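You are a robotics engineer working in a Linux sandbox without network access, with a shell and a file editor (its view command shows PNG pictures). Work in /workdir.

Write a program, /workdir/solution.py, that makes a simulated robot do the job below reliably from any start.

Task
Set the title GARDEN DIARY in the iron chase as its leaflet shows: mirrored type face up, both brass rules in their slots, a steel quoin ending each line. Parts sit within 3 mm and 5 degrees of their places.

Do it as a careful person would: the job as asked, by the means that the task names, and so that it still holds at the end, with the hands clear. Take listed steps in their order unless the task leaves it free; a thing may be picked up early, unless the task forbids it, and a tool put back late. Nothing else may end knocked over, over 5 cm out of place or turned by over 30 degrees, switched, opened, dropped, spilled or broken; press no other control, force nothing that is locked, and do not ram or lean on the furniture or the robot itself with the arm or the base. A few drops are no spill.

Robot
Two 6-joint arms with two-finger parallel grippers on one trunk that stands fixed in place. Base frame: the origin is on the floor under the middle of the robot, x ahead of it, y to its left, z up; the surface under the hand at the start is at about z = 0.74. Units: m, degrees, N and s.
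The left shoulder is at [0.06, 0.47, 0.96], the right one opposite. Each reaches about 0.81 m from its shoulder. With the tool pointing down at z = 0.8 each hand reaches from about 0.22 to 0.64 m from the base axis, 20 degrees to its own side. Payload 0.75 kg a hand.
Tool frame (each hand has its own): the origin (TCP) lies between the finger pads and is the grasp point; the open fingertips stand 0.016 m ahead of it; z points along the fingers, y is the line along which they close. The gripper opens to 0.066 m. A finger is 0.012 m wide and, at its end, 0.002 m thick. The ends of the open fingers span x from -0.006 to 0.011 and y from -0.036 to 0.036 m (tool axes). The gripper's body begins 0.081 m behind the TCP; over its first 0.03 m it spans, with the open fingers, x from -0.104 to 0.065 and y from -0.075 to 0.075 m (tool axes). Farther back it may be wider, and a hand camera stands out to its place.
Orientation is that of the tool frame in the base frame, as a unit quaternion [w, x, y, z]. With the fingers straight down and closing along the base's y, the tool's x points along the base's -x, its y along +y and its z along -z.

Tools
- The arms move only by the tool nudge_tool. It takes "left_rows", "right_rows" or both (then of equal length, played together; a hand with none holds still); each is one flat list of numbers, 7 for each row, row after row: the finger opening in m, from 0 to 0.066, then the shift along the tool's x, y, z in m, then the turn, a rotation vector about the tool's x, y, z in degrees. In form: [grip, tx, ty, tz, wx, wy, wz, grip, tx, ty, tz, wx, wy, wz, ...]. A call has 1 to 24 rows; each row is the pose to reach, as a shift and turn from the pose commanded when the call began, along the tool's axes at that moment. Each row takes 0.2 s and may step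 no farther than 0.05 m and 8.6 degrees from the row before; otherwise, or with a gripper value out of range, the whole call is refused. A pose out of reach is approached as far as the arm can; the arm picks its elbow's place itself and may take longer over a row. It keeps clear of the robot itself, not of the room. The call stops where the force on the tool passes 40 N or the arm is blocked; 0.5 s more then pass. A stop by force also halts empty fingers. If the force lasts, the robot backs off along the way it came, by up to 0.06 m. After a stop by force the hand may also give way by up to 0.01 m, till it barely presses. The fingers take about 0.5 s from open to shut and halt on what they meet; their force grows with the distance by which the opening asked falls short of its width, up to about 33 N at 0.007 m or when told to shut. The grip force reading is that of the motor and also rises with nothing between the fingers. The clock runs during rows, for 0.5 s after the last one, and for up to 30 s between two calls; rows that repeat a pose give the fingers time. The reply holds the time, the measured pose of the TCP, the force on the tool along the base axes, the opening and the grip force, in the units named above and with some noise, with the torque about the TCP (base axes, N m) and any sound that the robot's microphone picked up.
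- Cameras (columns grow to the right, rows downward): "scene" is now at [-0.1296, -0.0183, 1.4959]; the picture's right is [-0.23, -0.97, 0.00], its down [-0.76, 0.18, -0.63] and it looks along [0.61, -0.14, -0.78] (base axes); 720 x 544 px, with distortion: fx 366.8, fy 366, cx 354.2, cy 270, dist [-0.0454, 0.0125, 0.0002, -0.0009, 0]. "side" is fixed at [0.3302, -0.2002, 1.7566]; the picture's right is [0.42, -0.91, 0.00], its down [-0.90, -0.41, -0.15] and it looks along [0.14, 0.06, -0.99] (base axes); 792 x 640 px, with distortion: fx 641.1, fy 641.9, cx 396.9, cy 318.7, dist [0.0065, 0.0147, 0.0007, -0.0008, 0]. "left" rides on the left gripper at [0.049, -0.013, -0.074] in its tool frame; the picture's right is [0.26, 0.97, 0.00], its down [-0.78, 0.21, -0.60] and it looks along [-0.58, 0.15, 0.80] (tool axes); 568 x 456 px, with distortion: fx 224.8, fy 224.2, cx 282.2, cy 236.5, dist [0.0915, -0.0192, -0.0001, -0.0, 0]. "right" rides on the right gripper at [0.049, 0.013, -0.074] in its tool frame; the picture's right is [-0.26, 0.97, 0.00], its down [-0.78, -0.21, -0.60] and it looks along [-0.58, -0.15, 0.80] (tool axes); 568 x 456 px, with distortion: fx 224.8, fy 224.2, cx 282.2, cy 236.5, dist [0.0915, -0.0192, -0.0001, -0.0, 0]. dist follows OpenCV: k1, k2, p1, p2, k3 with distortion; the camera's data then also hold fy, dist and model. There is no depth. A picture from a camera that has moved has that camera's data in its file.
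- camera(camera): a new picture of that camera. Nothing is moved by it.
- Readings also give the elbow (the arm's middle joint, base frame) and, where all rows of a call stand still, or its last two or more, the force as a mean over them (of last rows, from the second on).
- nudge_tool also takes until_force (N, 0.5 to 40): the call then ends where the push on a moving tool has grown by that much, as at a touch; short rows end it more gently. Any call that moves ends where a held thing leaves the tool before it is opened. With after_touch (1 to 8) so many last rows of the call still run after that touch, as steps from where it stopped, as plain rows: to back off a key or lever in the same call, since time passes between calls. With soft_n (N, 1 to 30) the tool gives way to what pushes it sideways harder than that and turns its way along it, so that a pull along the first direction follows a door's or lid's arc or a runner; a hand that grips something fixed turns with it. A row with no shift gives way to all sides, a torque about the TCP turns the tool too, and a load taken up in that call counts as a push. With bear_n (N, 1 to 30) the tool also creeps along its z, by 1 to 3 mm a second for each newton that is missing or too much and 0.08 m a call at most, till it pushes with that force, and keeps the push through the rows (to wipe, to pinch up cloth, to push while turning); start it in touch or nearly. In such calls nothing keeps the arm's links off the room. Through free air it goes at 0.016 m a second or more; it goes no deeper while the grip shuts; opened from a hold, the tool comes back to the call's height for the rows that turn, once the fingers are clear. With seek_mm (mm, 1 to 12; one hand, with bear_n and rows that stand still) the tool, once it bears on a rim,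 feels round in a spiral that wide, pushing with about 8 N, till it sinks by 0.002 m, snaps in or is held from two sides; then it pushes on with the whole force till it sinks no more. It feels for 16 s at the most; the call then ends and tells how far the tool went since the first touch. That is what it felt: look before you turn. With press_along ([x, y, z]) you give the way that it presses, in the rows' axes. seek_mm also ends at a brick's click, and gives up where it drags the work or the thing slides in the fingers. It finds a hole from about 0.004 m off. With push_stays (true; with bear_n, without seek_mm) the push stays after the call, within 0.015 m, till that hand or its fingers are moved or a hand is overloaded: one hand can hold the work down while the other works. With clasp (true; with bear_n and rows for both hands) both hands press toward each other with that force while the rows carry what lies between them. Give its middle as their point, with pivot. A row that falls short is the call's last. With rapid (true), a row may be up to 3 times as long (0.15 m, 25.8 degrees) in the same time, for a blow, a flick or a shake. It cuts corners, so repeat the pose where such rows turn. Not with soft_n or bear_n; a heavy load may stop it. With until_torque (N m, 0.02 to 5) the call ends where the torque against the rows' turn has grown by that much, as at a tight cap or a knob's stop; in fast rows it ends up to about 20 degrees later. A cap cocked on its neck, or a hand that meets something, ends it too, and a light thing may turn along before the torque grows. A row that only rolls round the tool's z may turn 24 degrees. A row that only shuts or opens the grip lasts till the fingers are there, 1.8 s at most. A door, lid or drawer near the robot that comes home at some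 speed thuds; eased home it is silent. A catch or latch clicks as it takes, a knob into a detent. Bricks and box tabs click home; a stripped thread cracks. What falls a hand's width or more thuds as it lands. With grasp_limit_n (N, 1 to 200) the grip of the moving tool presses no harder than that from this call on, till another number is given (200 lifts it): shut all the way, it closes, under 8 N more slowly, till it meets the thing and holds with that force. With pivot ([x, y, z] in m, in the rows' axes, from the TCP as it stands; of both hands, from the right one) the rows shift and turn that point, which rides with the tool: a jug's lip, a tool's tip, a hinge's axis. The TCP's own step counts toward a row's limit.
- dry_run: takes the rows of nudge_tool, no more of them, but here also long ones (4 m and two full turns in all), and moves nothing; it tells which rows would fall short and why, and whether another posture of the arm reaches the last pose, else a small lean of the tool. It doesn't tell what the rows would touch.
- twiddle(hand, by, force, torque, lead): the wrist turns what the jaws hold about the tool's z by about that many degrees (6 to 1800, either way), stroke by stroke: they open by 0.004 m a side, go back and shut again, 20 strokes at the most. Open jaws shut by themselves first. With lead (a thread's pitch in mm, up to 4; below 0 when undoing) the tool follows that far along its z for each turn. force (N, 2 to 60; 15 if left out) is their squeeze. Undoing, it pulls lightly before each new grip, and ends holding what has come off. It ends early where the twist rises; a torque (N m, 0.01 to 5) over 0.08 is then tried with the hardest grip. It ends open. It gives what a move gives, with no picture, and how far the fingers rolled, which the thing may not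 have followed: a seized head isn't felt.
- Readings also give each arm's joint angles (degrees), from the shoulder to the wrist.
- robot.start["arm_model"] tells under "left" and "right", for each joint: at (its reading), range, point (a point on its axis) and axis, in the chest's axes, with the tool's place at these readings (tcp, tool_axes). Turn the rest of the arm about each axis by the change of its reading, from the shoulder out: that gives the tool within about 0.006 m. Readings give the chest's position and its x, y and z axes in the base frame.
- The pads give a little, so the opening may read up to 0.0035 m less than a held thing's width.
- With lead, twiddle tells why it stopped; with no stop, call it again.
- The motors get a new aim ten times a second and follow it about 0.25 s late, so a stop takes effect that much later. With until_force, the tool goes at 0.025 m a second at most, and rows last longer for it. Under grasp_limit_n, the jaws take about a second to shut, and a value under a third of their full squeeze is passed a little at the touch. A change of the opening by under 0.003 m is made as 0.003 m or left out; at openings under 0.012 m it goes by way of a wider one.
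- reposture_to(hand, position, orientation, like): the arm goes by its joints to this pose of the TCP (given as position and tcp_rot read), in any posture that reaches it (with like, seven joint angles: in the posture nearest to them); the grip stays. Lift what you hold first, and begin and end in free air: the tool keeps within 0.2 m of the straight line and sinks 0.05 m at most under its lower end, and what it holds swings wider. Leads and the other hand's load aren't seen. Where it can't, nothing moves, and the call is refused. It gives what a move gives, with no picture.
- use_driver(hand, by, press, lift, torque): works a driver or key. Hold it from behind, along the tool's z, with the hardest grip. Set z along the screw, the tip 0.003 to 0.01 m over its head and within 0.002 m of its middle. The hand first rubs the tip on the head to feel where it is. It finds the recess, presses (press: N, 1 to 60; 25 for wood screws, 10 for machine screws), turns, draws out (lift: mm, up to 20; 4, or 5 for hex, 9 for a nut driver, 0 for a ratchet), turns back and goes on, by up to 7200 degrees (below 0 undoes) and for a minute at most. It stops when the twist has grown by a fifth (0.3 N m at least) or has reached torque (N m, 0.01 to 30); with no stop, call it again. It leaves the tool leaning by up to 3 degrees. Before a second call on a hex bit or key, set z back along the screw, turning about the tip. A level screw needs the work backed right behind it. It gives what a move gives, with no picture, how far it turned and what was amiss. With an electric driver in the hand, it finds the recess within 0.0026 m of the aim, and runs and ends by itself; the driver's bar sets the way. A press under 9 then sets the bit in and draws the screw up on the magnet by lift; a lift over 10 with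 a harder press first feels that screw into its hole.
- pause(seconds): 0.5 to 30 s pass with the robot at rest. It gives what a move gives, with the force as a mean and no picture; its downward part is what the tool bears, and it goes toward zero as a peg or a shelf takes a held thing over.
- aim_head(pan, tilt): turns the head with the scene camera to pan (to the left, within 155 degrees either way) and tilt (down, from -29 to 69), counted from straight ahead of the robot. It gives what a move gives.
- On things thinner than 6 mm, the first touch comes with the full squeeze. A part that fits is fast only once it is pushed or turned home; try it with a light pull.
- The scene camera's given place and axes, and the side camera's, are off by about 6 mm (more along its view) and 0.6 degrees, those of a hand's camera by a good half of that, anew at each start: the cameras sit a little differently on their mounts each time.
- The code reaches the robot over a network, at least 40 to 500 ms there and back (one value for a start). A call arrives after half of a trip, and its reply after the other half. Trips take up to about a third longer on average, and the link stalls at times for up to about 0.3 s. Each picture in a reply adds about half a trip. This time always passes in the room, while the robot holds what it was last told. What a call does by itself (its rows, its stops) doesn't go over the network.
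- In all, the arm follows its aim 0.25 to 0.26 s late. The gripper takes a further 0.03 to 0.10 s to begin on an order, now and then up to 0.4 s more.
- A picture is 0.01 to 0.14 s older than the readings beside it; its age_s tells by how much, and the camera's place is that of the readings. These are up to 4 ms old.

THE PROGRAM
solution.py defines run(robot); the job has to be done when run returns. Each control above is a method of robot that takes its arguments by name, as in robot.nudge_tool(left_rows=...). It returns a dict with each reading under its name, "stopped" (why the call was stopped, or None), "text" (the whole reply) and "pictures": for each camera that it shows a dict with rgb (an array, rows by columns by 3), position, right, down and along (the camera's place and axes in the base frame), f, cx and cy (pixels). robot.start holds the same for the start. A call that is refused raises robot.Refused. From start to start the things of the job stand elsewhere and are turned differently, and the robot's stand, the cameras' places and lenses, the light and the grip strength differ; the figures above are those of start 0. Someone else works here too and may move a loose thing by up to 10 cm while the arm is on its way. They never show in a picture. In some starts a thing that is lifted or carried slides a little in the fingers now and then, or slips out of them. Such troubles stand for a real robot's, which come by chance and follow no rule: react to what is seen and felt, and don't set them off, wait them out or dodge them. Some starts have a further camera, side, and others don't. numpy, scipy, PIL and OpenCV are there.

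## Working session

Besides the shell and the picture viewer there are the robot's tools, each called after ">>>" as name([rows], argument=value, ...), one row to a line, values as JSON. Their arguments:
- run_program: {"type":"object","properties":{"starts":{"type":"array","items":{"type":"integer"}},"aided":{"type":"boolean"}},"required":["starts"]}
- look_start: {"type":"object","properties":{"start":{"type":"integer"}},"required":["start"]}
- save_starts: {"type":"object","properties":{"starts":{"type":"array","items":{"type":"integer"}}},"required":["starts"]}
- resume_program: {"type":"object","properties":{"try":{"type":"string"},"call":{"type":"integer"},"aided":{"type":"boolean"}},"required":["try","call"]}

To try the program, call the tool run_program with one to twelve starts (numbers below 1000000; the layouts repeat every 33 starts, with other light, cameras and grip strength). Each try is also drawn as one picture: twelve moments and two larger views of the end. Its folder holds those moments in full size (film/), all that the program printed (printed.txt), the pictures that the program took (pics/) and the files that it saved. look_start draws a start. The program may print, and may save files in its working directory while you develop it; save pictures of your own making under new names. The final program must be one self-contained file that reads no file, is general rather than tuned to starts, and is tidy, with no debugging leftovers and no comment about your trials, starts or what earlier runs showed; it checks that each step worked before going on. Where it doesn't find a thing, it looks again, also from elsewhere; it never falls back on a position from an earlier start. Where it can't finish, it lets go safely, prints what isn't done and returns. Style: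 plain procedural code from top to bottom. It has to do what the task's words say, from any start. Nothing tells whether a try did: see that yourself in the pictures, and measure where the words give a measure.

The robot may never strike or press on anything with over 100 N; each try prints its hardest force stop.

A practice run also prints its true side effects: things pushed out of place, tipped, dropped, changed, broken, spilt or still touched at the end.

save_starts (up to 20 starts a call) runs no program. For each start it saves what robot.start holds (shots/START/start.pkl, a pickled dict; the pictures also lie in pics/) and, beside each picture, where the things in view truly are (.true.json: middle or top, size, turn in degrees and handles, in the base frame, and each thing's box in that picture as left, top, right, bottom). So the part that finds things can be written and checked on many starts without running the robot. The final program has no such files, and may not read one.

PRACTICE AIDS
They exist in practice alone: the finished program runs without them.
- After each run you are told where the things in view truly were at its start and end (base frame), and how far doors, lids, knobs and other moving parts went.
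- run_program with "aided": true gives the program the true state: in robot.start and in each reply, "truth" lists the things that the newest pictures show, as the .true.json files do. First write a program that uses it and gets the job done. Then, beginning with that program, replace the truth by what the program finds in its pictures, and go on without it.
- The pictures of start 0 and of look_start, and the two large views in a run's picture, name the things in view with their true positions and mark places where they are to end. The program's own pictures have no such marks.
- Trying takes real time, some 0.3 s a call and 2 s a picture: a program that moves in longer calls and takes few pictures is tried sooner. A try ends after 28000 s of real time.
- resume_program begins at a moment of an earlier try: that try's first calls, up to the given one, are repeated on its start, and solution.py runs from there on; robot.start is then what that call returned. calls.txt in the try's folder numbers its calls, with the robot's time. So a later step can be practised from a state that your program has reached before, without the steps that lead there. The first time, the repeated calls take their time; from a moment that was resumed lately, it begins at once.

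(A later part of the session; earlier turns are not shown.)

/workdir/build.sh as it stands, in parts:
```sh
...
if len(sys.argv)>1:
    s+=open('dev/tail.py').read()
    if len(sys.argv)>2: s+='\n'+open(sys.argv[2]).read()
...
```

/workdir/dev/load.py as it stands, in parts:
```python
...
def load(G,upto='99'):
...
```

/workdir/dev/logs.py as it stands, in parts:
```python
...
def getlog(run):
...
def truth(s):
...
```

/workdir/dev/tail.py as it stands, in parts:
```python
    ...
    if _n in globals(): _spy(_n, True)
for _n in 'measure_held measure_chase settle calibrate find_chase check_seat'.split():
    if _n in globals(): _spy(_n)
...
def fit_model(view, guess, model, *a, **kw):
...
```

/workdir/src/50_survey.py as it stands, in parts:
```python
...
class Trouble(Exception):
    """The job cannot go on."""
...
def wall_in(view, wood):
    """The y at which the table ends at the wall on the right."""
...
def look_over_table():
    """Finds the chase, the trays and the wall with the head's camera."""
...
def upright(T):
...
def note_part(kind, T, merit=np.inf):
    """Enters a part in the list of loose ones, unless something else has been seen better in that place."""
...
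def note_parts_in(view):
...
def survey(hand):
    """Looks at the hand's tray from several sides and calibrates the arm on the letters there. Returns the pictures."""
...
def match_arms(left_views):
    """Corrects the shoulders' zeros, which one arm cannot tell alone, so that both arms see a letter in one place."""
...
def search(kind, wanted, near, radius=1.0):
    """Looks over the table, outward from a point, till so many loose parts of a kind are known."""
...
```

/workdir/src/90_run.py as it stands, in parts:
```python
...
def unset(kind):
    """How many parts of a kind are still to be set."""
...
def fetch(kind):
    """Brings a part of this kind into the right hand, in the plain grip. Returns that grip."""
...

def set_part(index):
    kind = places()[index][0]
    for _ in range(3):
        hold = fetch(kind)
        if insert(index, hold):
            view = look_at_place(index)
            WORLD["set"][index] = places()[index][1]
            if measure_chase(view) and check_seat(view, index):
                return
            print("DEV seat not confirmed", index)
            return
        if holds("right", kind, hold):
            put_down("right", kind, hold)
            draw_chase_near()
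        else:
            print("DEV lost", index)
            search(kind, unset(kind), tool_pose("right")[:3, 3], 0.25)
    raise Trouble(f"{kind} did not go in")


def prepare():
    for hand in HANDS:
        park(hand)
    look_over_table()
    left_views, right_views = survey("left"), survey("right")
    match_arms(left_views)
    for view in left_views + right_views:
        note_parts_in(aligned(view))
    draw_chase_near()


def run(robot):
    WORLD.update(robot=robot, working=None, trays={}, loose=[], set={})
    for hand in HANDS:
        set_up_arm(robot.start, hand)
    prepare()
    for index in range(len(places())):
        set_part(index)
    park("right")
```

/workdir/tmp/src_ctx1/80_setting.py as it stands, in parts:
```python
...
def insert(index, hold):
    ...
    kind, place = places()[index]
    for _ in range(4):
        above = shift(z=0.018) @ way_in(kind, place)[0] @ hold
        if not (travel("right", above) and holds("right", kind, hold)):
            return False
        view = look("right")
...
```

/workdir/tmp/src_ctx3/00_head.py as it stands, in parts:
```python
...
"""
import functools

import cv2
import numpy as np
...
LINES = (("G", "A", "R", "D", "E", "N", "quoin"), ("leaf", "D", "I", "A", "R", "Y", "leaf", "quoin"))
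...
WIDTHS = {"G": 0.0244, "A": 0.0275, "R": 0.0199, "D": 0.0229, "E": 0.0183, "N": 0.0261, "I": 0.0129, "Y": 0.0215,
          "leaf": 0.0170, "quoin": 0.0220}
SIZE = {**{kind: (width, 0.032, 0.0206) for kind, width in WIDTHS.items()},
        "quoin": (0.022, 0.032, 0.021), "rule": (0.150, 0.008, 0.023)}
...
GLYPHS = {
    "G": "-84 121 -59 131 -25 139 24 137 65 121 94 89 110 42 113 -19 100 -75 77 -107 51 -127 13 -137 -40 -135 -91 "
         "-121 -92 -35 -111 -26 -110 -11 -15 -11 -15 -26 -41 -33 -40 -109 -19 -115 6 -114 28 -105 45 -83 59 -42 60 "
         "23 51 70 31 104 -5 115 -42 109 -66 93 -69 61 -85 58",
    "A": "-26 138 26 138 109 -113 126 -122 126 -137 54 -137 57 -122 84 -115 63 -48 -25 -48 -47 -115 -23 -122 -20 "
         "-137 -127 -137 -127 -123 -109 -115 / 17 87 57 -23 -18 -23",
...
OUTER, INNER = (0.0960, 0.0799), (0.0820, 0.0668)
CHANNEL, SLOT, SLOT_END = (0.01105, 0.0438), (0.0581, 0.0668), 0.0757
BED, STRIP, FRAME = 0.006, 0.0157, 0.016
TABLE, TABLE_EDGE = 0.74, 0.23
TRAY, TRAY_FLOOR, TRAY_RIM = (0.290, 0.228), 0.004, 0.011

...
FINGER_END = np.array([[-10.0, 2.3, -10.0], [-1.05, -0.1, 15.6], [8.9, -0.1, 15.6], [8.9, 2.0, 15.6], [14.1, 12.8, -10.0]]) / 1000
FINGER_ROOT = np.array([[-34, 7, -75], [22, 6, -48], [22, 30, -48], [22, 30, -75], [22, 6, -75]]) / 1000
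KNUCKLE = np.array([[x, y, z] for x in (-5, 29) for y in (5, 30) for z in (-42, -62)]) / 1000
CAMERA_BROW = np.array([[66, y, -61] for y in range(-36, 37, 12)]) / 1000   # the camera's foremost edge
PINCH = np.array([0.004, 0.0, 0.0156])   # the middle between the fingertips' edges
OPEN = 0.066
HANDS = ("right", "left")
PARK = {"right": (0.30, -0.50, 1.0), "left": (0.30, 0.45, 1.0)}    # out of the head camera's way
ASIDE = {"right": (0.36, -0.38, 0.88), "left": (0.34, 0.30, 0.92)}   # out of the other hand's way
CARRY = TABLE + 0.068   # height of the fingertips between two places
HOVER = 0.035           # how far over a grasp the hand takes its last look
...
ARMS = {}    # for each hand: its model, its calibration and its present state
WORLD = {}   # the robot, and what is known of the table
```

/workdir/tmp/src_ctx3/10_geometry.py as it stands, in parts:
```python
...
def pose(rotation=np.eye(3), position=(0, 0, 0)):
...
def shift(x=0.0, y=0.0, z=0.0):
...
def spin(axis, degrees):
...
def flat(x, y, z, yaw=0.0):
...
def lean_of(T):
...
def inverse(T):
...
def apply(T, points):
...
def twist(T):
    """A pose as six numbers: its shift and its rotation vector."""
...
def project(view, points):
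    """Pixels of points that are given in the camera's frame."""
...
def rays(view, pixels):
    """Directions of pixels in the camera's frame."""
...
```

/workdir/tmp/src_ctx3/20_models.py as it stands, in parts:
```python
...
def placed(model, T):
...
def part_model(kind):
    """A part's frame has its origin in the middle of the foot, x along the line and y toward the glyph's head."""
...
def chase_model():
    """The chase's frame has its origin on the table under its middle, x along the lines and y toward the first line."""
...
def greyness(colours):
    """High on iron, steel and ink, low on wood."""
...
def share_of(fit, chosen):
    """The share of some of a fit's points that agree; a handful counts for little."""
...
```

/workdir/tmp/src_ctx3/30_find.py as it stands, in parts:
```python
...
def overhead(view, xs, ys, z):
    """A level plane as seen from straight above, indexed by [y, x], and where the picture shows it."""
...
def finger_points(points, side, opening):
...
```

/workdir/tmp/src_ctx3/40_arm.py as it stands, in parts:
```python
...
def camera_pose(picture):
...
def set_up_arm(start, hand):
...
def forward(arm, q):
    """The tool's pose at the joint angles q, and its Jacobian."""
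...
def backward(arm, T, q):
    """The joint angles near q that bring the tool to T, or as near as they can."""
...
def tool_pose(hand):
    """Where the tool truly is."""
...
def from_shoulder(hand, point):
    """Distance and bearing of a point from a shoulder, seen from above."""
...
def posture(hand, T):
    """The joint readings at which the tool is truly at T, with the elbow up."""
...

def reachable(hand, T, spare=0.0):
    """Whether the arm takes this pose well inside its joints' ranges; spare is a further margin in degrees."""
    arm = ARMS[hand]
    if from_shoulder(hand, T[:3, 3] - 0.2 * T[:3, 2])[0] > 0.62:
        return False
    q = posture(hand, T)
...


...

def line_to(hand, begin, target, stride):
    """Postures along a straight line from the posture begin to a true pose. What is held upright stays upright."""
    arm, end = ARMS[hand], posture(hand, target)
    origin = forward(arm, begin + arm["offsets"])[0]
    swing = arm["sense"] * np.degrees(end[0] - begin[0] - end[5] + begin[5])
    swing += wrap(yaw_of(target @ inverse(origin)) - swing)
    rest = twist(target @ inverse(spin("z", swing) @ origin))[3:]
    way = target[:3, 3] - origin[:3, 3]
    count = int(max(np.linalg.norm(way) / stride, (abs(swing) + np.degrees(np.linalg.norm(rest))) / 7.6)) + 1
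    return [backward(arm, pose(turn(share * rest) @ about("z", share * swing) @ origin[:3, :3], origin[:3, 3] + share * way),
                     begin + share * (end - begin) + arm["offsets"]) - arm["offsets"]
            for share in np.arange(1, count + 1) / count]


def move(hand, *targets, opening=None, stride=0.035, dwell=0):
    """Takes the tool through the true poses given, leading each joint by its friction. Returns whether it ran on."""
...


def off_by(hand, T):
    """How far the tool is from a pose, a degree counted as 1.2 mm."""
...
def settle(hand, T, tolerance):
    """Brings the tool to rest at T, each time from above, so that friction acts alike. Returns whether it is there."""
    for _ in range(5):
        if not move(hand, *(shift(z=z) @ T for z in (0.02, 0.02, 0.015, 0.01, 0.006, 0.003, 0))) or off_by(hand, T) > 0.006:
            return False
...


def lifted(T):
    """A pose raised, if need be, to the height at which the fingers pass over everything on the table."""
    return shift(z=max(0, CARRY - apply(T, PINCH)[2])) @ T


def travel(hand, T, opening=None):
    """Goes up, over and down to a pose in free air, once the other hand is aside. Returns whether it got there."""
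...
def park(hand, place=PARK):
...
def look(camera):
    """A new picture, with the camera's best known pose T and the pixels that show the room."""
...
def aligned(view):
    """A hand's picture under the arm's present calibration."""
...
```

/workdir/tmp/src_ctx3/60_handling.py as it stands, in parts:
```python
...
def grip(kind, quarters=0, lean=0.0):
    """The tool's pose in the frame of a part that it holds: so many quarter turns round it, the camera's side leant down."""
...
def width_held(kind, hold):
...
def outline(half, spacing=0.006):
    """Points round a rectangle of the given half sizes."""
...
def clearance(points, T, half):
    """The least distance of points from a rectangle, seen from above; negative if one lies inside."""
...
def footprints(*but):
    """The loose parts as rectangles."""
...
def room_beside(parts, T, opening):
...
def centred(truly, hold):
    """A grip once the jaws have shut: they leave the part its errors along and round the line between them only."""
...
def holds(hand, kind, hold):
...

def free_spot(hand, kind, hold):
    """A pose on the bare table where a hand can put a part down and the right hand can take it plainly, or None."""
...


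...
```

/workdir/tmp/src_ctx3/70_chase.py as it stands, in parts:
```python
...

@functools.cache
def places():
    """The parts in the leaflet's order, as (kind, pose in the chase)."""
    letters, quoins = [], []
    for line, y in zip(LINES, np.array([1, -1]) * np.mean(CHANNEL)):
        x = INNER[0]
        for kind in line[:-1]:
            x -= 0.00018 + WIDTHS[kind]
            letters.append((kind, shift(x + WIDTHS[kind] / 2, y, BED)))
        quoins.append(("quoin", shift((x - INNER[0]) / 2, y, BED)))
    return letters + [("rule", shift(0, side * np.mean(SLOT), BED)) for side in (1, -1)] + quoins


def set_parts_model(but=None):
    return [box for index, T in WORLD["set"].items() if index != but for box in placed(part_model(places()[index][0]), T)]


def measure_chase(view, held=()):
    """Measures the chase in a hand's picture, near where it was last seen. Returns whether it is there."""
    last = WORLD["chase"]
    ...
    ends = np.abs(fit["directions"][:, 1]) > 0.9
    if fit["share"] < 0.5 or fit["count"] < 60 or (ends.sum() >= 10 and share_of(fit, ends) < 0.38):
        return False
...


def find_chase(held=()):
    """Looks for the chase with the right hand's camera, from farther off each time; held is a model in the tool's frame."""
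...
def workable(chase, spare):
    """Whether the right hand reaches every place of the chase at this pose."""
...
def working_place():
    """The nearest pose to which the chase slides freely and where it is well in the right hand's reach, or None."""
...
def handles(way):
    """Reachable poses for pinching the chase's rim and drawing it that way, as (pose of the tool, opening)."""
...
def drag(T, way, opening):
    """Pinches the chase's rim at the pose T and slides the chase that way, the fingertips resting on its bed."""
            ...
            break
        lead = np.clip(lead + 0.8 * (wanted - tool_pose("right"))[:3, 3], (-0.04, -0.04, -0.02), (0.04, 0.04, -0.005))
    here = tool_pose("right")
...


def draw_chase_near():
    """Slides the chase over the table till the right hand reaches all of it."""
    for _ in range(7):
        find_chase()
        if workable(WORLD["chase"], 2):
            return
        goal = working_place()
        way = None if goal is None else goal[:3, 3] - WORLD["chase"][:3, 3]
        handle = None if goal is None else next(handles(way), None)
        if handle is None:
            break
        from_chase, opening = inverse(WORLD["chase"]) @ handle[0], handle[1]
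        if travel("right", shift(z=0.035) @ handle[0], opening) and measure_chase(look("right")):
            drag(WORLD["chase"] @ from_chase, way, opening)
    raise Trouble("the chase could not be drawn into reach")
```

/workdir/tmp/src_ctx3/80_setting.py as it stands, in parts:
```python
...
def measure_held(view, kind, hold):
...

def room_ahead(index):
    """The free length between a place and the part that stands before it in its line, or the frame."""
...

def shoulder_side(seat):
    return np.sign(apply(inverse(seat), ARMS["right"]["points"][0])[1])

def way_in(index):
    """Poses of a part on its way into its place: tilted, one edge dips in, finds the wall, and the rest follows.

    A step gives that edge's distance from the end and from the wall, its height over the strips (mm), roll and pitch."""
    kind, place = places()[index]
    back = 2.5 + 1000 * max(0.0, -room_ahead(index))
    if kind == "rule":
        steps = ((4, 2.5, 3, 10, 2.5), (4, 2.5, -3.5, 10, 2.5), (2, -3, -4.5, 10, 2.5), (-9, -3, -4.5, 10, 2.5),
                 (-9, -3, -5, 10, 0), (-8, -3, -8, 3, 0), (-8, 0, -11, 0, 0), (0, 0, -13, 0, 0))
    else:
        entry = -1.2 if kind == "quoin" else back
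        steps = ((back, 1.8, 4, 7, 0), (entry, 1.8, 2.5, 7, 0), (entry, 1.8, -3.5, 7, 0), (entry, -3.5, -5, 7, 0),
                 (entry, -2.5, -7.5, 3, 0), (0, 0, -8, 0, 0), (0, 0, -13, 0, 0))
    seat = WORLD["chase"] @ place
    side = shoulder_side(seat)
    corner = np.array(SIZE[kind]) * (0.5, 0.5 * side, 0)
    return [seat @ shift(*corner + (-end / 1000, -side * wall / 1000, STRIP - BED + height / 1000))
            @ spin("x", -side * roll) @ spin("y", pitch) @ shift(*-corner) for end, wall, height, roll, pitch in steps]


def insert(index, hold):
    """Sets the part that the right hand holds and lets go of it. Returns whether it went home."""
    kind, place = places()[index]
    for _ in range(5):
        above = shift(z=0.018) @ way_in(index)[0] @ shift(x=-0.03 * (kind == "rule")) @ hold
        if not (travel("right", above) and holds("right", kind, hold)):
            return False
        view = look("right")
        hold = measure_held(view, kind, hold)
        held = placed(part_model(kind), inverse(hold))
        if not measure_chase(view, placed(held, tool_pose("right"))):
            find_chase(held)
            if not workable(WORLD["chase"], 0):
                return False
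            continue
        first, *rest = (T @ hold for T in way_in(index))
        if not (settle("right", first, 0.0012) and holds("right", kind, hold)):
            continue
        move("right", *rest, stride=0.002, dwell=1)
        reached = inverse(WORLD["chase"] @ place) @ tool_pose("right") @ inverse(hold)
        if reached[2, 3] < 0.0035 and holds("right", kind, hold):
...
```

View /workdir/tmp/a.png

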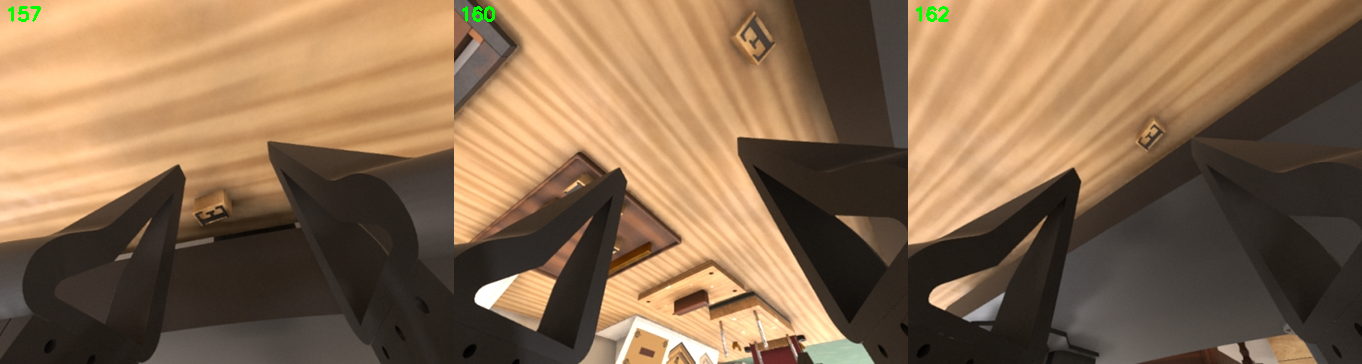

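```bash
cd /workdir && cat > tmp/pl2.py <<'E'
import sys;sys.path.insert(0,'/workdir/dev');from load import *;load(globals(),'99');from logs import *
L=getlog('020_start99')['log'];V={e['n']:e for e in L if e['k']=='view'}
def planes(n,px):
    v=V[n]['v'];d=rays(v,np.array(px)/0.8)@v['T'][:3,:3].T;o=v['T'][:3,3];return o,d
top={157:[(220,308),(300,297)],160:[(878-454,20),(898-454,130)],162:[(1190-908,170),(1330-908,55)]}
bot={157:[(220,248),(300,236)],160:[(800-454,10),(830-454,125)],162:[(1100-908,196),(1320-908,15)]}
for name,S in (('top',top),('bot',bot)):
    A=[];b=[]
    for n,px in S.items():
        o,d=planes(n,px)
        for e in d:
            A.append([e[2],-e[0]]);b.append(e[2]*o[0]-e[0]*o[2]);print(name,n,o.round(3),'x at z=.74: %.3f'%(o[0]+(0.74-o[2])/e[2]*e[0]),' z=.8: %.3f'%(o[0]+(0.8-o[2])/e[2]*e[0]))
    print(name,np.linalg.lstsq(np.array(A),np.array(b),rcond=None)[0]*1000)
E
export OPENBLAS_NUM_THREADS=1; python tmp/pl2.py; cat tmp/exp22.py; cat runs/022_start150/printed.txt | cut -c1-200 | head -40
```

```text
top 157 [ 0.32 -0.01  0.88] x at z=.74: -0.026  z=.8: 0.124
top 157 [ 0.32 -0.01  0.88] x at z=.74: -0.018  z=.8: 0.128
top 160 [ 0.27 -0.01  0.96] x at z=.74: 0.123  z=.8: 0.162
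top 160 [ 0.27 -0.01  0.96] x at z=.74: 0.120  z=.8: 0.159
top 162 [ 0.28 -0.01  0.96] x at z=.74: 0.131  z=.8: 0.172
top 162 [ 0.28 -0.01  0.96] x at z=.74: 0.160  z=.8: 0.193
top [189.45 827.07]
bot 157 [ 0.32 -0.01  0.88] x at z=.74: 0.136  z=.8: 0.216
bot 157 [ 0.32 -0.01  0.88] x at z=.74: 0.135  z=.8: 0.215
bot 160 [ 0.27 -0.01  0.96] x at z=.74: 0.171  z=.8: 0.197
bot 160 [ 0.27 -0.01  0.96] x at z=.74: 0.175  z=.8: 0.200
bot 162 [ 0.28 -0.01  0.96] x at z=.74: 0.179  z=.8: 0.207
bot 162 [ 0.28 -0.01  0.96] x at z=.74: 0.197  z=.8: 0.220
bot [203.47 791.94]
def run(robot):
    WORLD.update(robot=robot, working=None, trays={}, loose=[], set={})
    for hand in HANDS: set_up_arm(robot.start, hand)
    park('left')
    import re
    def dry(hand,T):
        arm=ARMS[hand];rows=[]
        for U in (shift(z=0.12)@T,T): rows+=[0.05,*twist(inverse(arm['aim'])@U)*np.repeat([1,180/np.pi],3)]
        t=robot.dry_run(**{hand+'_rows':[float(v) for v in rows]})['text']
        m=re.findall(r'short by ([0-9.]+)',t);return ('B' if 'body' in t else 'x')+m[-1] if m else 'ok'
    travel('right',shift(0.3,-0.05,0.88)@DOWN)
    for yaw in (0,90,-90):
        print('right yaw',yaw,[(x,dry('right',flat(x,0,TABLE,yaw)@grip('E'))) for x in (0.19,0.21,0.23,0.25)])
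    park('right');travel('left',shift(0.3,0.05,0.88)@DOWN)
    for lean in (30,45):
        for yaw in (0,-60,-90):
            print('left lean',lean,'yaw',yaw,[(x,dry('left',flat(x,0,TABLE,yaw)@grip('E',0,lean))) for x in (0.24,0.26,0.28,0.3,0.33,0.36)])
    print(robot.dry_run(left_rows=[0.05,0,0,0.01,0,0,0])['text'][:400])
right yaw 0 [(0.19, 'B0.03'), (0.21, 'ok'), (0.23, 'ok'), (0.25, 'ok')]
right yaw 90 [(0.19, 'B0.081'), (0.21, 'B0.079'), (0.23, 'B0.032'), (0.25, 'ok')]
right yaw -90 [(0.19, 'B0.081'), (0.21, 'B0.078'), (0.23, 'B0.031'), (0.25, 'ok')]
left lean 30 yaw 0 [(0.24, 'B0.035'), (0.26, 'B0.034'), (0.28, 'ok'), (0.3, 'ok'), (0.33, 'ok'), (0.36, 'ok')]
left lean 30 yaw -60 [(0.24, 'B0.047'), (0.26, 'B0.011'), (0.28, 'ok'), (0.3, 'ok'), (0.33, 'ok'), (0.36, 'ok')]
left lean 30 yaw -90 [(0.24, 'B0.011'), (0.26, 'ok'), (0.28, 'ok'), (0.3, 'ok'), (0.33, 'ok'), (0.36, 'ok')]
left lean 45 yaw 0 [(0.24, 'B0.059'), (0.26, 'B0.059'), (0.28, 'B0.056'), (0.3, 'ok'), (0.33, 'ok'), (0.36, 'ok')]
left lean 45 yaw -60 [(0.24, 'B0.06'), (0.26, 'B0.034'), (0.28, 'B0.014'), (0.3, 'ok'), (0.33, 'ok'), (0.36, 'ok')]
left lean 45 yaw -90 [(0.24, 'B0.028'), (0.26, 'ok'), (0.28, 'ok'), (0.3, 'ok'), (0.33, 'ok'), (0.36, 'ok')]
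every row is in reach
calls 53 pics 0 real 14 cpu 0
```

```bash
cd /workdir && cat > tmp/pl3.py <<'E'
import sys;sys.path.insert(0,'/workdir/dev');from load import *;load(globals(),'99');from logs import *
ims=[]
for r,ns in (('020_start99',(157,160,162)),('021_start134',(371,392,368))):
    L=getlog(r)['log'];V={e['n']:e for e in L if e['k']=='view'}
    for n in ns:
        e=V[n];v=e['v'];im=(255*(cv2.imdecode(e['png'],1)[:,:,::-1]/255.)**0.6).astype(np.uint8).copy()
        for x,z,c in ((0.195,0.83,(0,255,0)),(0.195,0.78,(0,0,255))):
            P=apply(inverse(v['T']),np.c_[np.full(80,x),np.linspace(-0.4,0.4,80),np.full(80,z)]);P=P[np.hypot(P[:,0],P[:,1])<1.7*P[:,2]]
            for p in project(v,P): cv2.circle(im,tuple(int(a) for a in p),1,c,-1)
        ims.append(cv2.resize(im,None,fx=.8,fy=.8))
cv2.imwrite('tmp/a.png',np.vstack([np.hstack(ims[:3]),np.hstack(ims[3:])]))
E
export OPENBLAS_NUM_THREADS=1; python tmp/pl3.py
```

```text
(no output)
```

View /workdir/tmp/a.png

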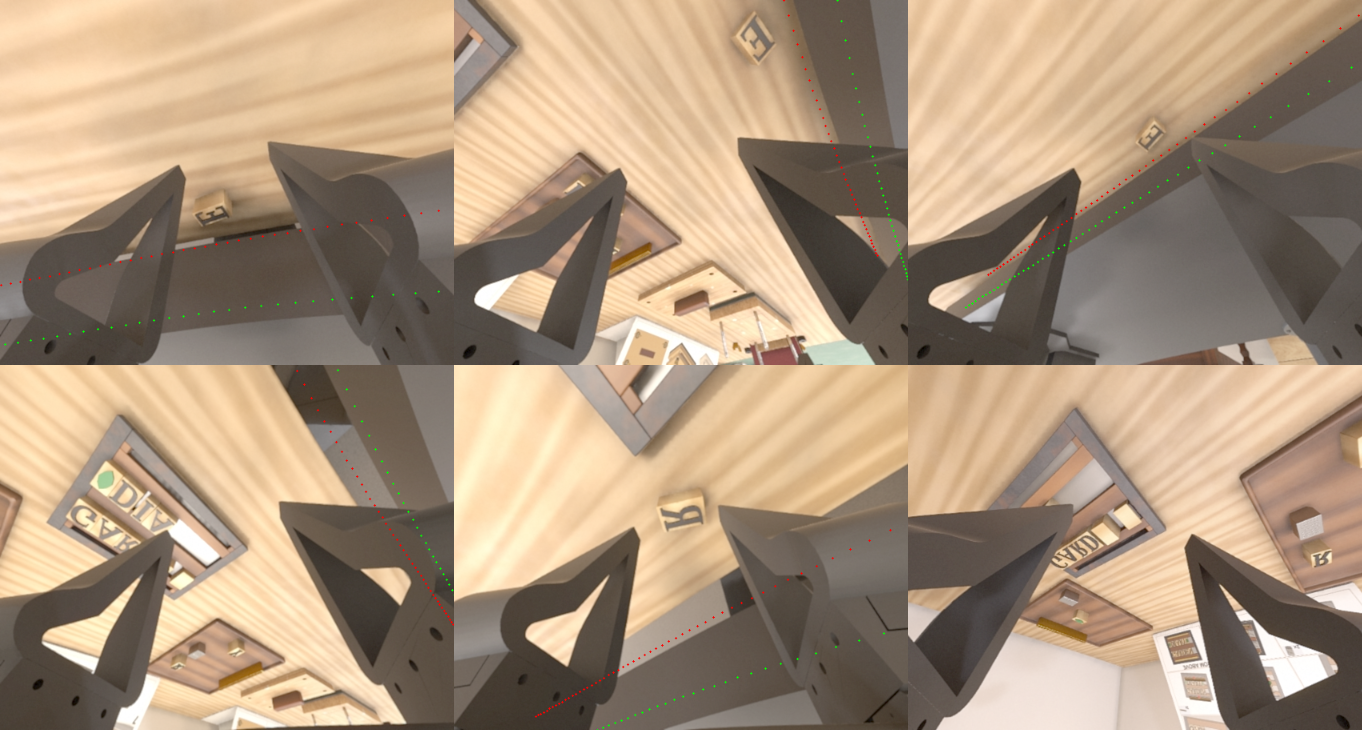

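```bash
cd /workdir
cat > tmp/sv3.py <<'E'
import sys;sys.path.insert(0,'/workdir/dev');from load import *;load(globals(),'99');from logs import *
out=[]
for s in range(33):
    st=pickle.load(open(f'shots/{s}/start.pkl','rb'));v=dict(st['pictures']['scene'])
    v.update(image=v['rgb'].astype(np.float32),T=camera_pose(v),open=np.ones(v['rgb'].shape[:2],np.uint8))
    wood = np.median(overhead(v, np.arange(0.245, 0.29, 0.005), np.arange(-0.3, 0.1, 0.005), TABLE)[0], axis=(0, 1))
    xs=np.arange(0.3,0.1,-0.002);t,sh=overhead(v,xs,np.arange(-0.25,0.05,0.01),TABLE)
    e=xs[np.argmax(np.mean(greyness(t)<1.3*greyness(wood),0)<0.5)]
    rule=[t for t in truth(s) if 'rule' in t['name']]
    out.append((s,round(e,3),round(wall_in(v,wood),3),rule[0]['centre'][1] if rule else None))
print(*[tuple(float(x) for x in o if x is not None) for o in out])
E
export OPENBLAS_NUM_THREADS=1; python tmp/sv3.py; cat tmp/lay2.py
```

```text
(0.0, 0.23, -0.71, -0.502) (1.0, 0.212, -0.674, -0.492) (2.0, 0.216, -0.638, -0.462) (3.0, 0.216, -0.618, -0.448) (4.0, 0.208, -0.686, -0.489) (5.0, 0.216, -0.678, -0.498) (6.0, 0.226, -0.63, -0.462) (7.0, 0.216, -0.634, -0.443) (8.0, 0.222, -0.694, -0.515) (9.0, 0.222, -0.686, -0.503) (10.0, 0.22, -0.626, -0.444) (11.0, 0.214, -0.65, -0.443) (12.0, 0.218, -0.678, -0.501) (13.0, 0.214, -0.682, -0.494) (14.0, 0.226, -0.706, -0.516) (15.0, 0.212, -0.702, -0.49) (16.0, 0.218, -0.686, -0.485) (17.0, 0.218, -0.69, -0.508) (18.0, 0.22, -0.634, -0.418) (19.0, 0.226, -0.63, -0.468) (20.0, 0.22, -0.626, -0.446) (21.0, 0.218, -0.69, -0.516) (22.0, 0.214, -0.674, -0.476) (23.0, 0.21, -0.694, -0.495) (24.0, 0.21, -0.69, -0.504) (25.0, 0.206, -0.634, -0.403) (26.0, 0.226, -0.686, -0.492) (27.0, 0.22, -0.69, -0.473) (28.0, 0.224, -0.682, -0.514) (29.0, 0.224, -0.702, -0.478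) (30.0, 0.226, -0.626, -0.459) (31.0, 0.226, -0.69, -0.525) (32.0, 0.202, -0.674, -0.49)
import sys;sys.path.insert(0,'/workdir/dev');from load import *;load(globals(),'99');from logs import *
def layout(s):
    st=pickle.load(open('shots/%d/start.pkl'%s,'rb'));tr=truth(s)
    for h in HANDS: set_up_arm(st,h)
    c=[t for t in tr if 'chase' in t['name']][0]
    parts=[]
    for t in tr:
        n=t['name']
        k=n.split()[1].upper() if n.startswith('letter') else 'leaf' if 'leaf orn' in n else 'rule' if 'rule' in n else 'quoin' if 'quoin' in n else None
        if k: parts.append(dict(kind=k,T=flat(*t['centre'][:2],.744,t['yaw']),merit=100))
    g=lambda k,left:[p['T'][:2,3] for p in parts if p['kind']==k and (p['T'][1,3]>-.15)==left][0]
    d=g('G',True)-g('Y',True)+g('A',True)-g('E',True);yl=np.degrees(np.arctan2(d[1],d[0]))
    d=g('I',False)-g('A',False)+g('D',False)-g('N',False);yr=np.degrees(np.arctan2(d[1],d[0]))
    trays=dict(left=flat(*g('G',True),TABLE,yl)@shift(.036,.027),right=flat(*g('N',False),TABLE,yr)@shift(.106,-.027))
    parts.append(dict(kind='rule',T=trays['left']@flat(0,.085,.004,0),merit=100));parts.append(dict(kind='quoin',T=trays['right']@flat(-.106,.081,.004,-90),merit=100))
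    WORLD.update(chase=flat(*c['centre'][:2],TABLE,c['yaw']),loose=parts,trays=trays,set={})
if __name__=='__main__':
  for s in range(33):
    layout(s);t0=time.process_time()
    for p in WORLD['loose']:
        if p['T'][1,3]>-.15 and p['kind']=='R': b=np.radians(from_shoulder('left',p['T'][:3,3])[1]);p['T']=shift(.012*np.cos(b),.012*np.sin(b))@p['T']
    C=WORLD['chase'];row='%d ch(%.2f,%.2f,%d)'%(s,*C[:2,3],yaw_of(C))
    if not workable(C,2):
        G=working_place()
        if G is None: print(row,'NO PLACE');continue
        way=G[:3,3]-C[:3,3];T,w=next(handles(way),(None,0))
        sw=np.vstack([apply(C,outline(OUTER))+k*way for k in np.linspace(0,1,12)])
        row+=' ->(%.2f,%.2f) room %d %s'%(*G[:2,3],1000*min(clearance(sw,t,np.array(TRAY)/2) for t in WORLD['trays'].values()),'NO HANDLE' if T is None else 'h(%d,%d) ln%d pull%d'%(*apply(inverse(C)@T,PINCH)[:2]*1000,180-lean_of(T),np.degrees(np.arccos(abs(T[:3,1]@way)/np.linalg.norm(way)))))
        WORLD['chase']=G
    for p in list(WORLD['loose']):
        g=easiest_grasp([p])
        if g is None:
            keep=WORLD['loose'];WORLD['loose']=[q for q in keep if q is p or q['kind'] in ('Y','quoin','rule')];g=next_grasp(p['kind']);WORLD['loose']=keep
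            row+=' %s:NONE(%s)'%(p['kind'],g and g['part']['kind']);continue
        if g['plain']: continue
        h=g['hand'];ln=180-lean_of(g['T']);sk=wrap(yaw_of(inverse(p['T'])@g['T']@inverse(g['hold'])))
        if ln>25 or h=='right':
            sp=free_spot(h,p['kind'],g['hold']);row+=' %s%s:%d/%d'%(h[0],p['kind'],round(ln),round(sk))+(' NOSPOT' if sp is None else '')
    print(row,'t%.0f'%(time.process_time()-t0))
```

```bash
cd /workdir && python - <<'E'
def sub(p,a,b,cnt=1):
    s=open(p).read();assert s.count(a)>=1,(p,a);open(p,'w').write(s.replace(a,b) if cnt==0 else s.replace(a,b,cnt))
def cut(p,a,b,new):
    s=open(p).read();i=s.index(a);j=s.index(b,i) if b else len(s);open(p,'w').write(s[:i]+new+s[j:])
H='src/00_head.py'
sub(H,'''PINCH = np.array''','''HAND_BODY = np.array([[x, y, z] for x in (-104, -60, -20, 20, 65) for y in (-75, -35, 0, 35, 75) for z in (-81, -111)]) / 1000
PINCH = np.array''')
sub(H,'"right": (0.30, -0.50, 1.0)','"right": (0.28, -0.48, 1.01)')
sub(H,'''TRAY, TRAY_FLOOR''','''SLAB = (0.198, 0.772, 0.829)   # what the arms stand on, with a margin: its front, underside and top
TRAY, TRAY_FLOOR''')
A='src/40_arm.py'
sub(A,'''def reachable(hand, T, spare=0.0):
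    """Whether the arm takes this pose well inside its joints' ranges; spare is a further margin in degrees."""
    arm = ARMS[hand]
    if from_shoulder(hand, T[:3, 3] - 0.2 * T[:3, 2])[0] > 0.62:
''','''def clear_of_room(T):
    """Whether a hand at this pose keeps off the wall and off the robot's slab."""
    fingers = [finger_points(piece, side, 0.05) for piece in (FINGER_END, FINGER_ROOT, KNUCKLE) for side in (-1, 1)]
    x, y, z = apply(T, np.vstack([*fingers, CAMERA_BROW, HAND_BODY])).T
    return y.min() > WORLD["wall"] + 0.025 and not np.any((x < SLAB[0]) & (SLAB[1] < z) & (z < SLAB[2]))


def reachable(hand, T, spare=0.0):
    """Whether the arm takes this pose freely and well inside its joints' ranges; spare is a further margin in degrees."""
    arm = ARMS[hand]
    if from_shoulder(hand, T[:3, 3] - 0.2 * T[:3, 2])[0] > 0.62 or not clear_of_room(T):
''')
cut(A,'def line_to(','def move(','''def line_to(hand, begin, target, stride):
    """Postures along a straight line from the posture begin to a true pose, the wrist's joints turning evenly."""
    arm = ARMS[hand]
    begin, end = begin + arm["offsets"], posture(hand, target) + arm["offsets"]
    stages = [forward(arm, q)[0] for q in np.linspace(begin, end, 5)]
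    swing = sum(np.linalg.norm(twist(inverse(a) @ b)[3:]) for a, b in zip(stages, stages[1:]))
    origin, goal = stages[0][:3, 3], target[:3, 3]
    count = int(max(np.linalg.norm(goal - origin) / stride, np.degrees(swing) / 7.6)) + 1
    return [backward(arm, pose(forward(arm, q)[0][:3, :3], position), q) - arm["offsets"]
            for q, position in zip(np.linspace(begin, end, count + 1), np.linspace(origin, goal, count + 1))][1:]


''')
sub(A,'''    return shift(z=max(0, CARRY - apply(T, PINCH)[2])) @ T''','''    return shift(z=max(0, CARRY + 0.0004 * (180 - lean_of(T)) - apply(T, PINCH)[2])) @ T''')
sub(A,'''    for _ in range(5):
        if not move(hand, *(shift''','''    for _ in range(4):
        if not move(hand, *(shift''')
sub(A,'off_by(hand, T) > 0.006:','off_by(hand, T) > 0.007:')
G='src/60_handling.py'
cut(G,'def free_spot(',None,'''def free_spot(hand, kind, hold, shunned=()):
    """A pose on the bare table where a hand can put a part down and the right hand can take it plainly, or None."""
    half = np.array(SIZE[kind][:2]) / 2 + (0, 0.016)
    things = footprints() + [(WORLD["chase"], OUTER)] + [(tray, np.array(TRAY) / 2) for tray in WORLD["trays"].values()]
    things += [(T, (0.02, 0.02)) for T in shunned]
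    spots = []
    for x in np.arange(0.26, 0.46, 0.015):
        for y in np.arange(-0.45, 0.09, 0.015):
            for yaw in range(-180, 180, 30):
                T = flat(x, y, TABLE, yaw)
                reaches = [from_shoulder(h, apply(T @ g, (0, 0, -0.2)))[0] for h, g in ((hand, hold), ("right", grip(kind)))]
                if max(reaches) < 0.58:
                    points = apply(T, outline(half, 0.015))
                    room = min(points[:, 0].min() - TABLE_EDGE, *(clearance(points, *thing) for thing in things))
                    spots.append((max(*reaches, 0.5) - 3 * min(room, 0.025) + 1e-5 * abs(yaw), room, x, y, yaw))
    for _, room, x, y, yaw in sorted(spots):
        T = flat(x, y, TABLE, yaw)
        if (room > 0.006 and reachable(hand, shift(-0.008) @ T @ hold, 2) and reachable("right", shift(-0.008) @ T @ grip(kind), 4)
                and room_beside([], T @ hold, width_held(kind, hold) + 0.016) > 0.005):
            return T
    return None


def put_down(hand, kind, hold):
    """Stands a held part on a free spot of the table and lets go of it there, unless it slips out on the way."""
    tried = []
    while len(tried) < 5 and (spot := free_spot(hand, kind, hold, tried)) is not None:
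        T = spot @ hold
        lowered = travel(hand, shift(z=0.03) @ T) and holds(hand, kind, hold) and move(hand, shift(z=-0.006) @ T, stride=0.008)
        if not holds(hand, kind, hold):
            return
        if lowered and tool_pose(hand)[2, 3] < T[2, 3] + 0.009:
            note_part(kind, upright(tool_pose(hand) @ inverse(hold)))
            move(hand, opening=width_held(kind, hold) + 0.016)
            move(hand, lifted(tool_pose(hand)), stride=0.02)
            return
        tried.append(spot)
    raise Trouble("there is no free spot on the table")
''')
C='src/70_chase.py'
cut(C,'@functools.cache','def set_parts_model','''@functools.cache
def places(spread=True):
    """The parts in the leaflet's order, as (kind, pose in the chase). A line is spread evenly, or pushed up to its start."""
    parts = [("rule", shift(0, side * np.mean(SLOT), BED)) for side in (1, -1)]
    for line, y in zip(LINES, np.array([1, -1]) * np.mean(CHANNEL)):
        widths = np.array([WIDTHS[kind] for kind in line])
        gap = spread * (2 * INNER[0] - widths.sum()) / (len(line) + 1)
        parts += [(kind, shift(x, y, BED)) for kind, x in zip(line, INNER[0] - np.cumsum(widths + gap) + widths / 2)]
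    return sorted(parts, key=lambda part: {"rule": 1, "quoin": 2}.get(part[0], 0))


''')
sub(C,'''def measure_chase(view, held=()):
    """Measures the chase in a hand's picture, near where it was last seen. Returns whether it is there."""''','''def measure_chase(view, held=(), least_ends=0.38):
    """Measures the chase in a hand's picture, near where it was last seen. Returns whether it is there.

    Its long edges agree also after a shift along them, so a share of the edges across it has to agree too."""''')
sub(C,'share_of(fit, ends) < 0.38','share_of(fit, ends) < least_ends')
sub(C,'(-0.04, -0.04, -0.02), (0.04, 0.04, -0.005))','(-0.04, -0.04, -0.01), (0.04, 0.04, -0.005))')
cut(C,'def draw_chase_near',None,'''def draw_chase_near():
    """Slides the chase over the table till the right hand reaches all of it."""
    find_chase()
    for _ in range(7):
        goal = None if workable(WORLD["chase"], 2) else working_place()
        way = None if goal is None else goal[:3, 3] - WORLD["chase"][:3, 3]
        handle = None if goal is None else next(handles(way), None)
        if handle is None:
            break
        from_chase, opening = inverse(WORLD["chase"]) @ handle[0], handle[1]
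        if travel("right", shift(z=0.035) @ handle[0], opening) and measure_chase(look("right"), least_ends=0):
            drag(WORLD["chase"] @ from_chase, way, opening)
        find_chase()
    if not workable(WORLD["chase"], 0):
        raise Trouble("the chase could not be drawn into reach")
''')
S='src/80_setting.py'
cut(S,'def room_ahead','def shoulder_side','')
cut(S,'def way_in',None,'''def way_in(index):
    """Poses of a part on its way into its place: tilted, one edge dips in and finds the wall, then the part finds its end.

    A step gives that edge's distance from the end and from the wall, its height over the strips (mm), roll and pitch.
    Where a distance is negative the arm gives way, so each step also works a few millimetres off."""
    kind, place = places(spread=False)[index]
    if kind == "rule":
        steps = ((10, 3.5, 4, 10, 4), (10, 3.5, -4, 10, 4), (10, -5, -5, 10, 4), (10, -4, -9, 4, 4), (-8, -3, -9, 4, 4),
                 (-8, -3, -9, 4, 0), (-6, 0, -11, 0, 0), (8, 0, -11, 0, 0), (0, 0, -12, 0, 0))
    elif kind == "quoin":
        steps = ((8, 3.5, 4, 7, 0), (-3, 3.5, 4, 7, 0), (-3, 3.5, -5, 7, 0), (-3, -4, -6, 7, 0), (-2, -3, -8, 3, 0),
                 (0, 0, -8, 0, 0), (6, 0, -8, 0, 0), (4, 0, -13, 0, 0))
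    else:
        steps = ((8, 3.5, 4, 7, 0), (8, 3.5, -5, 7, 0), (8, -4, -6, 7, 0), (7, -3, -8, 3, 0), (6, 0, -8, 0, 0),
                 (-2.5, 0, -8, 0, 0), (-1.5, 0, -13, 0, 0))
    seat = WORLD["chase"] @ place
    side = shoulder_side(seat)
    corner = np.array(SIZE[kind]) * (0.5, 0.5 * side, 0)
    return [seat @ shift(*corner + (-end / 1000, -side * wall / 1000, STRIP - BED + height / 1000))
            @ spin("x", -side * roll) @ spin("y", pitch) @ shift(*-corner) for end, wall, height, roll, pitch in steps]


def let_go(kind):
    here = tool_pose("right")
    move("right", here, opening=SIZE[kind][1] + 0.009)
    move("right", shift(z=0.04) @ here, stride=0.01)


def insert(index, hold):
    """Sets the part that the right hand holds and lets go of it. Returns whether it went home."""
    kind, place = places()[index]
    just_found = False
    for _ in range(6):
        above = shift(z=0.018) @ way_in(index)[0] @ shift(x=-0.025 * (kind == "rule")) @ hold
        if not (travel("right", above) and holds("right", kind, hold)):
            return False
        view = look("right")
        hold = measure_held(view, kind, hold)
        held = placed(part_model(kind), inverse(hold))
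        just_found = not measure_chase(view, placed(held, tool_pose("right")), 0 if just_found else 0.38)
        if just_found:
            find_chase(held)
        if not workable(WORLD["chase"], -2):
            return False
        first, *rest = (T @ hold for T in way_in(index))
        if just_found or not (settle("right", first, 0.0015) and holds("right", kind, hold)):
            continue
        move("right", *rest, stride=0.002, dwell=1)
        along, _, height = (inverse(WORLD["chase"] @ place) @ tool_pose("right") @ inverse(hold))[:3, 3]
        if height < 0.002 and abs(along) < 0.0055 and holds("right", kind, hold):
            let_go(kind)
            return True
    return False


def measure_seat(view, index):
    """A set part's pose in the chase, from a picture in which the chase is measured, or None if it is not seen there."""
    kind, stood = places()[index][0], WORLD["set"][index]
    leeway = (0.002, 0.0004, 0.004, 0.005, 0.06, 0.003) if kind == "rule" else (0.003, 0.002, 0.002, 0.03, 0.03, 0.05)
    fit = fit_model(view, inverse(view["T"]) @ WORLD["chase"] @ stood, part_model(kind), leeway,
                    (8, 4, 2), placed(chase_model() + set_parts_model(index), inverse(stood)), spacing=0.001)
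    return inverse(WORLD["chase"]) @ view["T"] @ fit["T"] if fit["share"] > 0.45 and fit["count"] > 30 else None


def seated(index, T):
    kind, place = places()[index]
    corners = np.array(SIZE[kind]) * [[x, y, 1] for x in (-0.5, 0.5) for y in (-0.5, 0.5)]
    return (np.abs(apply(T, corners) - apply(place, corners)) < (0.0045, 0.0025, 0.004)).all()


def check_seat(index):
    """Looks at a set part, from other sides if need be, and notes where it stands. Returns whether it is seated.

    A rule is looked at aslant, so that its height shows."""
    kind, place = places()[index]
    side = shoulder_side(WORLD["chase"] @ place)
    slants = [spin("x", roll * side) @ shift(-back, 0, 0.08) for roll, back in ((-22, 0.03), (22, 0.03), (-12, 0.01), (12, 0.01))]
    stations = (WORLD["chase"] @ place @ T @ grip(kind) for T in [shift(z=0.04)] * (kind != "rule") + slants)
    for T in itertools.islice((T for T in stations if reachable("right", T, -1)), 3):
        if off_by("right", T) > 0.01:
            travel("right", T, OPEN)
        view = look("right")
        seen = measure_seat(view, index) if measure_chase(view, least_ends=0) else None
        if seen is not None:
            WORLD["set"][index] = shift(seen[0, 3], *place[1:3, 3]) if seated(index, seen) else seen
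            if seated(index, seen):
                return True
    return False


def grip_again(index):
    """Shuts the right hand on a part that stands in the chase. Returns the grip, or None if the hand stays empty."""
    kind, place = places()[index]
    stood = WORLD["set"][index]
    from_chase = shift(*stood[:2, 3], max(stood[2, 3], BED)) @ grip(kind)
    if not (travel("right", shift(z=HOVER) @ WORLD["chase"] @ from_chase, SIZE[kind][1] + 0.011)
            and measure_chase(look("right"), least_ends=0) and settle("right", WORLD["chase"] @ from_chase, 0.002)):
        return None
    hold = centred(inverse(WORLD["chase"] @ stood) @ tool_pose("right"), grip(kind))
    move("right", opening=0)
    if holds("right", kind, hold):
        return hold
    let_go(kind)
    return None


def spread_lines():
    """Setting has pushed the lines up to their starts; slides the last parts of each back to their places."""
    for index in sorted(WORLD["set"], reverse=True):
        kind, place = places()[index]
        if kind in GLYPHS and WORLD["set"][index][0, 3] - place[0, 3] > 0.002 and (hold := grip_again(index)) is not None:
            move("right", WORLD["chase"] @ place @ shift(-0.0015, 0, -0.001) @ hold, stride=0.001, dwell=1)
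            let_go(kind)
            WORLD["set"][index] = place
''')
sub(H,'import functools\n','import functools\nimport itertools\n')
R='src/90_run.py'
cut(R,'def set_part(',None,'''def set_part(index):
    """Sets one part and checks it; a part that is not seated is taken out and set anew. Returns whether it is seated."""
    kind, hold = places()[index][0], None
    for attempt in range(5):
        hold = fetch(kind) if hold is None else hold
        if insert(index, hold):
            WORLD["set"][index] = places(spread=kind == "quoin")[index][1]
            if check_seat(index):
                return True
            if attempt >= 3:
                return False
            hold = grip_again(index)
            del WORLD["set"][index]
        elif holds("right", kind, hold):
            put_down("right", kind, hold)
            hold = None
            draw_chase_near()
        else:
            hold = None
            search(kind, unset(kind), tool_pose("right")[:3, 3], 0.25)
    raise Trouble(f"the {kind} did not go in")


def prepare():
    for hand in HANDS:
        park(hand)
    look_over_table()
    left_views, right_views = survey("left"), survey("right")
    match_arms(left_views)
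    for view in left_views + right_views:
        note_parts_in(aligned(view))
    draw_chase_near()


def inspect():
    """Looks over all set parts once more and notes where they stand. Returns those that are not seen seated."""
    return [index for index in WORLD["set"] if not check_seat(index)]


def run(robot):
    WORLD.update(robot=robot, working=None, trays={}, loose=[], set={})
    for hand in HANDS:
        set_up_arm(robot.start, hand)
    prepare()
    for index in range(len(places())):
        if not set_part(index):
            print("DEV seat not confirmed", index)
    print("DEV not seated", inspect(), [round(1000 * (T[0, 3] - places()[i][1][0, 3]), 1) for i, T in WORLD["set"].items()])
    spread_lines()
    print("DEV not seated", [index for index in (5, 11, 12, 15, 16) if not check_seat(index)], [round(1000 * (WORLD["set"][i][0, 3] - places()[i][1][0, 3]), 1) for i in (5, 11, 12, 15, 16)])
    park("right")
''')
sub('dev/tail.py',"'measure_held measure_chase settle calibrate find_chase check_seat'","'measure_held measure_chase settle calibrate find_chase check_seat measure_seat grip_again'")
sub('tmp/lay2.py',"trays=trays,set={})","trays=trays,set={},wall=min(p['T'][1,3] for p in parts)-0.15)")
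E
sed -i 's/round(1000 \* (T\[0, 3\] - places()\[i\]\[1\]\[0, 3\]), 1)/float(round(1000 * (T[0, 3] - places()[i][1][0, 3]), 1))/; s/round(1000 \* (WORLD\["set"\]\[i\]\[0, 3\] - places()\[i\]\[1\]\[0, 3\]), 1)/float(round(1000 * (WORLD["set"][i][0, 3] - places()[i][1][0, 3]), 1))/' src/90_run.py
export OPENBLAS_NUM_THREADS=1; ./build.sh dev && time python tmp/lay2.py
```

```text
0 ch(0.53,-0.16,-9) ->(0.45,-0.20) room 21 h(-60,-61) ln0 pull51 rR:45/-24 rquoin:30/0 t4
1 ch(0.56,-0.16,4) ->(0.45,-0.20) room 20 h(-89,-27) ln0 pull16 lR:40/-12 t1
2 ch(0.52,-0.11,-90) ->(0.41,-0.16) room 15 h(29,-61) ln0 pull22 lR:40/-24 rI:10/0 t3
3 ch(0.65,-0.10,-7) ->(0.38,-0.12) room 11 h(-59,-61) ln7 pull78 rI:10/0 t2
4 ch(0.50,-0.16,-1) ->(0.43,-0.18) room 19 h(-88,-27) ln0 pull18 t0
5 ch(0.52,-0.16,-91) ->(0.43,-0.18) room 19 h(14,-61) ln0 pull11 t0
6 ch(0.53,-0.09,-91) ->(0.41,-0.15) room 17 h(29,-61) ln0 pull28 t0
7 ch(0.49,-0.10,-96) ->(0.36,-0.11) room 16 h(14,-61) ln0 pull11 t0
8 ch(0.40,-0.15,-179) t0
9 ch(0.48,-0.15,-95) ->(0.43,-0.18) room 13 h(45,-61) ln0 pull37 t0
10 ch(0.53,-0.10,-82) ->(0.37,-0.11) room 16 h(0,-61) ln0 pull4 lR:40/0 t1
11 ch(0.39,-0.10,-169) t0
12 ch(0.58,-0.15,160) ->(0.43,-0.18) room 17 h(89,27) ln0 pull32 lR:30/0 t1
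13 ch(0.59,-0.14,92) ->(0.41,-0.16) room 14 h(0,61) ln0 pull3 lR:30/0 t1
14 ch(0.53,-0.14,-177) ->(0.44,-0.19) room 23 h(89,27) ln0 pull26 lR:40/0 t1
15 ch(0.51,-0.14,-92) ->(0.43,-0.18) room 16 h(29,-61) ln0 pull24 lR:40/-12 t1
16 ch(0.46,-0.16,-165) t0
17 ch(0.47,-0.16,-91) lR:45/0 t1
18 ch(0.51,-0.10,9) ->(0.39,-0.13) room 14 h(-88,-27) ln0 pull4 R:NONE(R) lquoin:30/0 t1
19 ch(0.52,-0.10,-90) ->(0.42,-0.17) room 22 h(45,-61) ln0 pull33 t0
20 ch(0.44,-0.11,0) ->(0.39,-0.14) room 12 h(-89,-27) ln0 pull28 lR:40/-24 rD:10/0 rI:10/0 t5
21 ch(0.52,-0.14,-93) ->(0.44,-0.19) room 25 h(45,-61) ln0 pull33 t0
22 ch(0.62,-0.15,101) ->(0.41,-0.16) room 14 h(0,61) ln0 pull9 lR:40/12 t1
23 ch(0.49,-0.15,-172) ->(0.43,-0.18) room 54 h(89,27) ln0 pull16 lR:30/0 t1
24 ch(0.51,-0.16,-96) ->(0.44,-0.19) room 18 h(29,-61) ln0 pull29 lR:40/0 t1
25 ch(0.58,-0.08,-3) ->(0.38,-0.12) room 12 h(-88,-27) ln0 pull12 lR:30/0 rI:10/0 t3
26 ch(0.46,-0.14,-94) lR:40/-12 t1
27 ch(0.49,-0.14,-12) ->(0.41,-0.16) room 18 h(-88,-27) ln0 pull24 lR:30/0 t1
28 ch(0.55,-0.15,102) ->(0.44,-0.19) room 12 h(-15,61) ln0 pull8 lR:40/-12 t1
29 ch(0.46,-0.15,11) ->(0.43,-0.18) room 13 h(-88,-27) ln0 pull33 t0
30 ch(0.50,-0.10,14) ->(0.42,-0.17) room 20 h(-88,-27) ln0 pull25 t0
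31 ch(0.51,-0.15,93) ->(0.44,-0.19) room 32 h(-29,61) ln0 pull25 t0
32 ch(0.57,-0.16,17) ->(0.44,-0.19) room 12 h(-89,27) ln0 pull3 rR:45/-24 rI:10/0 lquoin:30/0 t5
real	0m37.814s
user	0m37.626s
sys	0m0.092s
```

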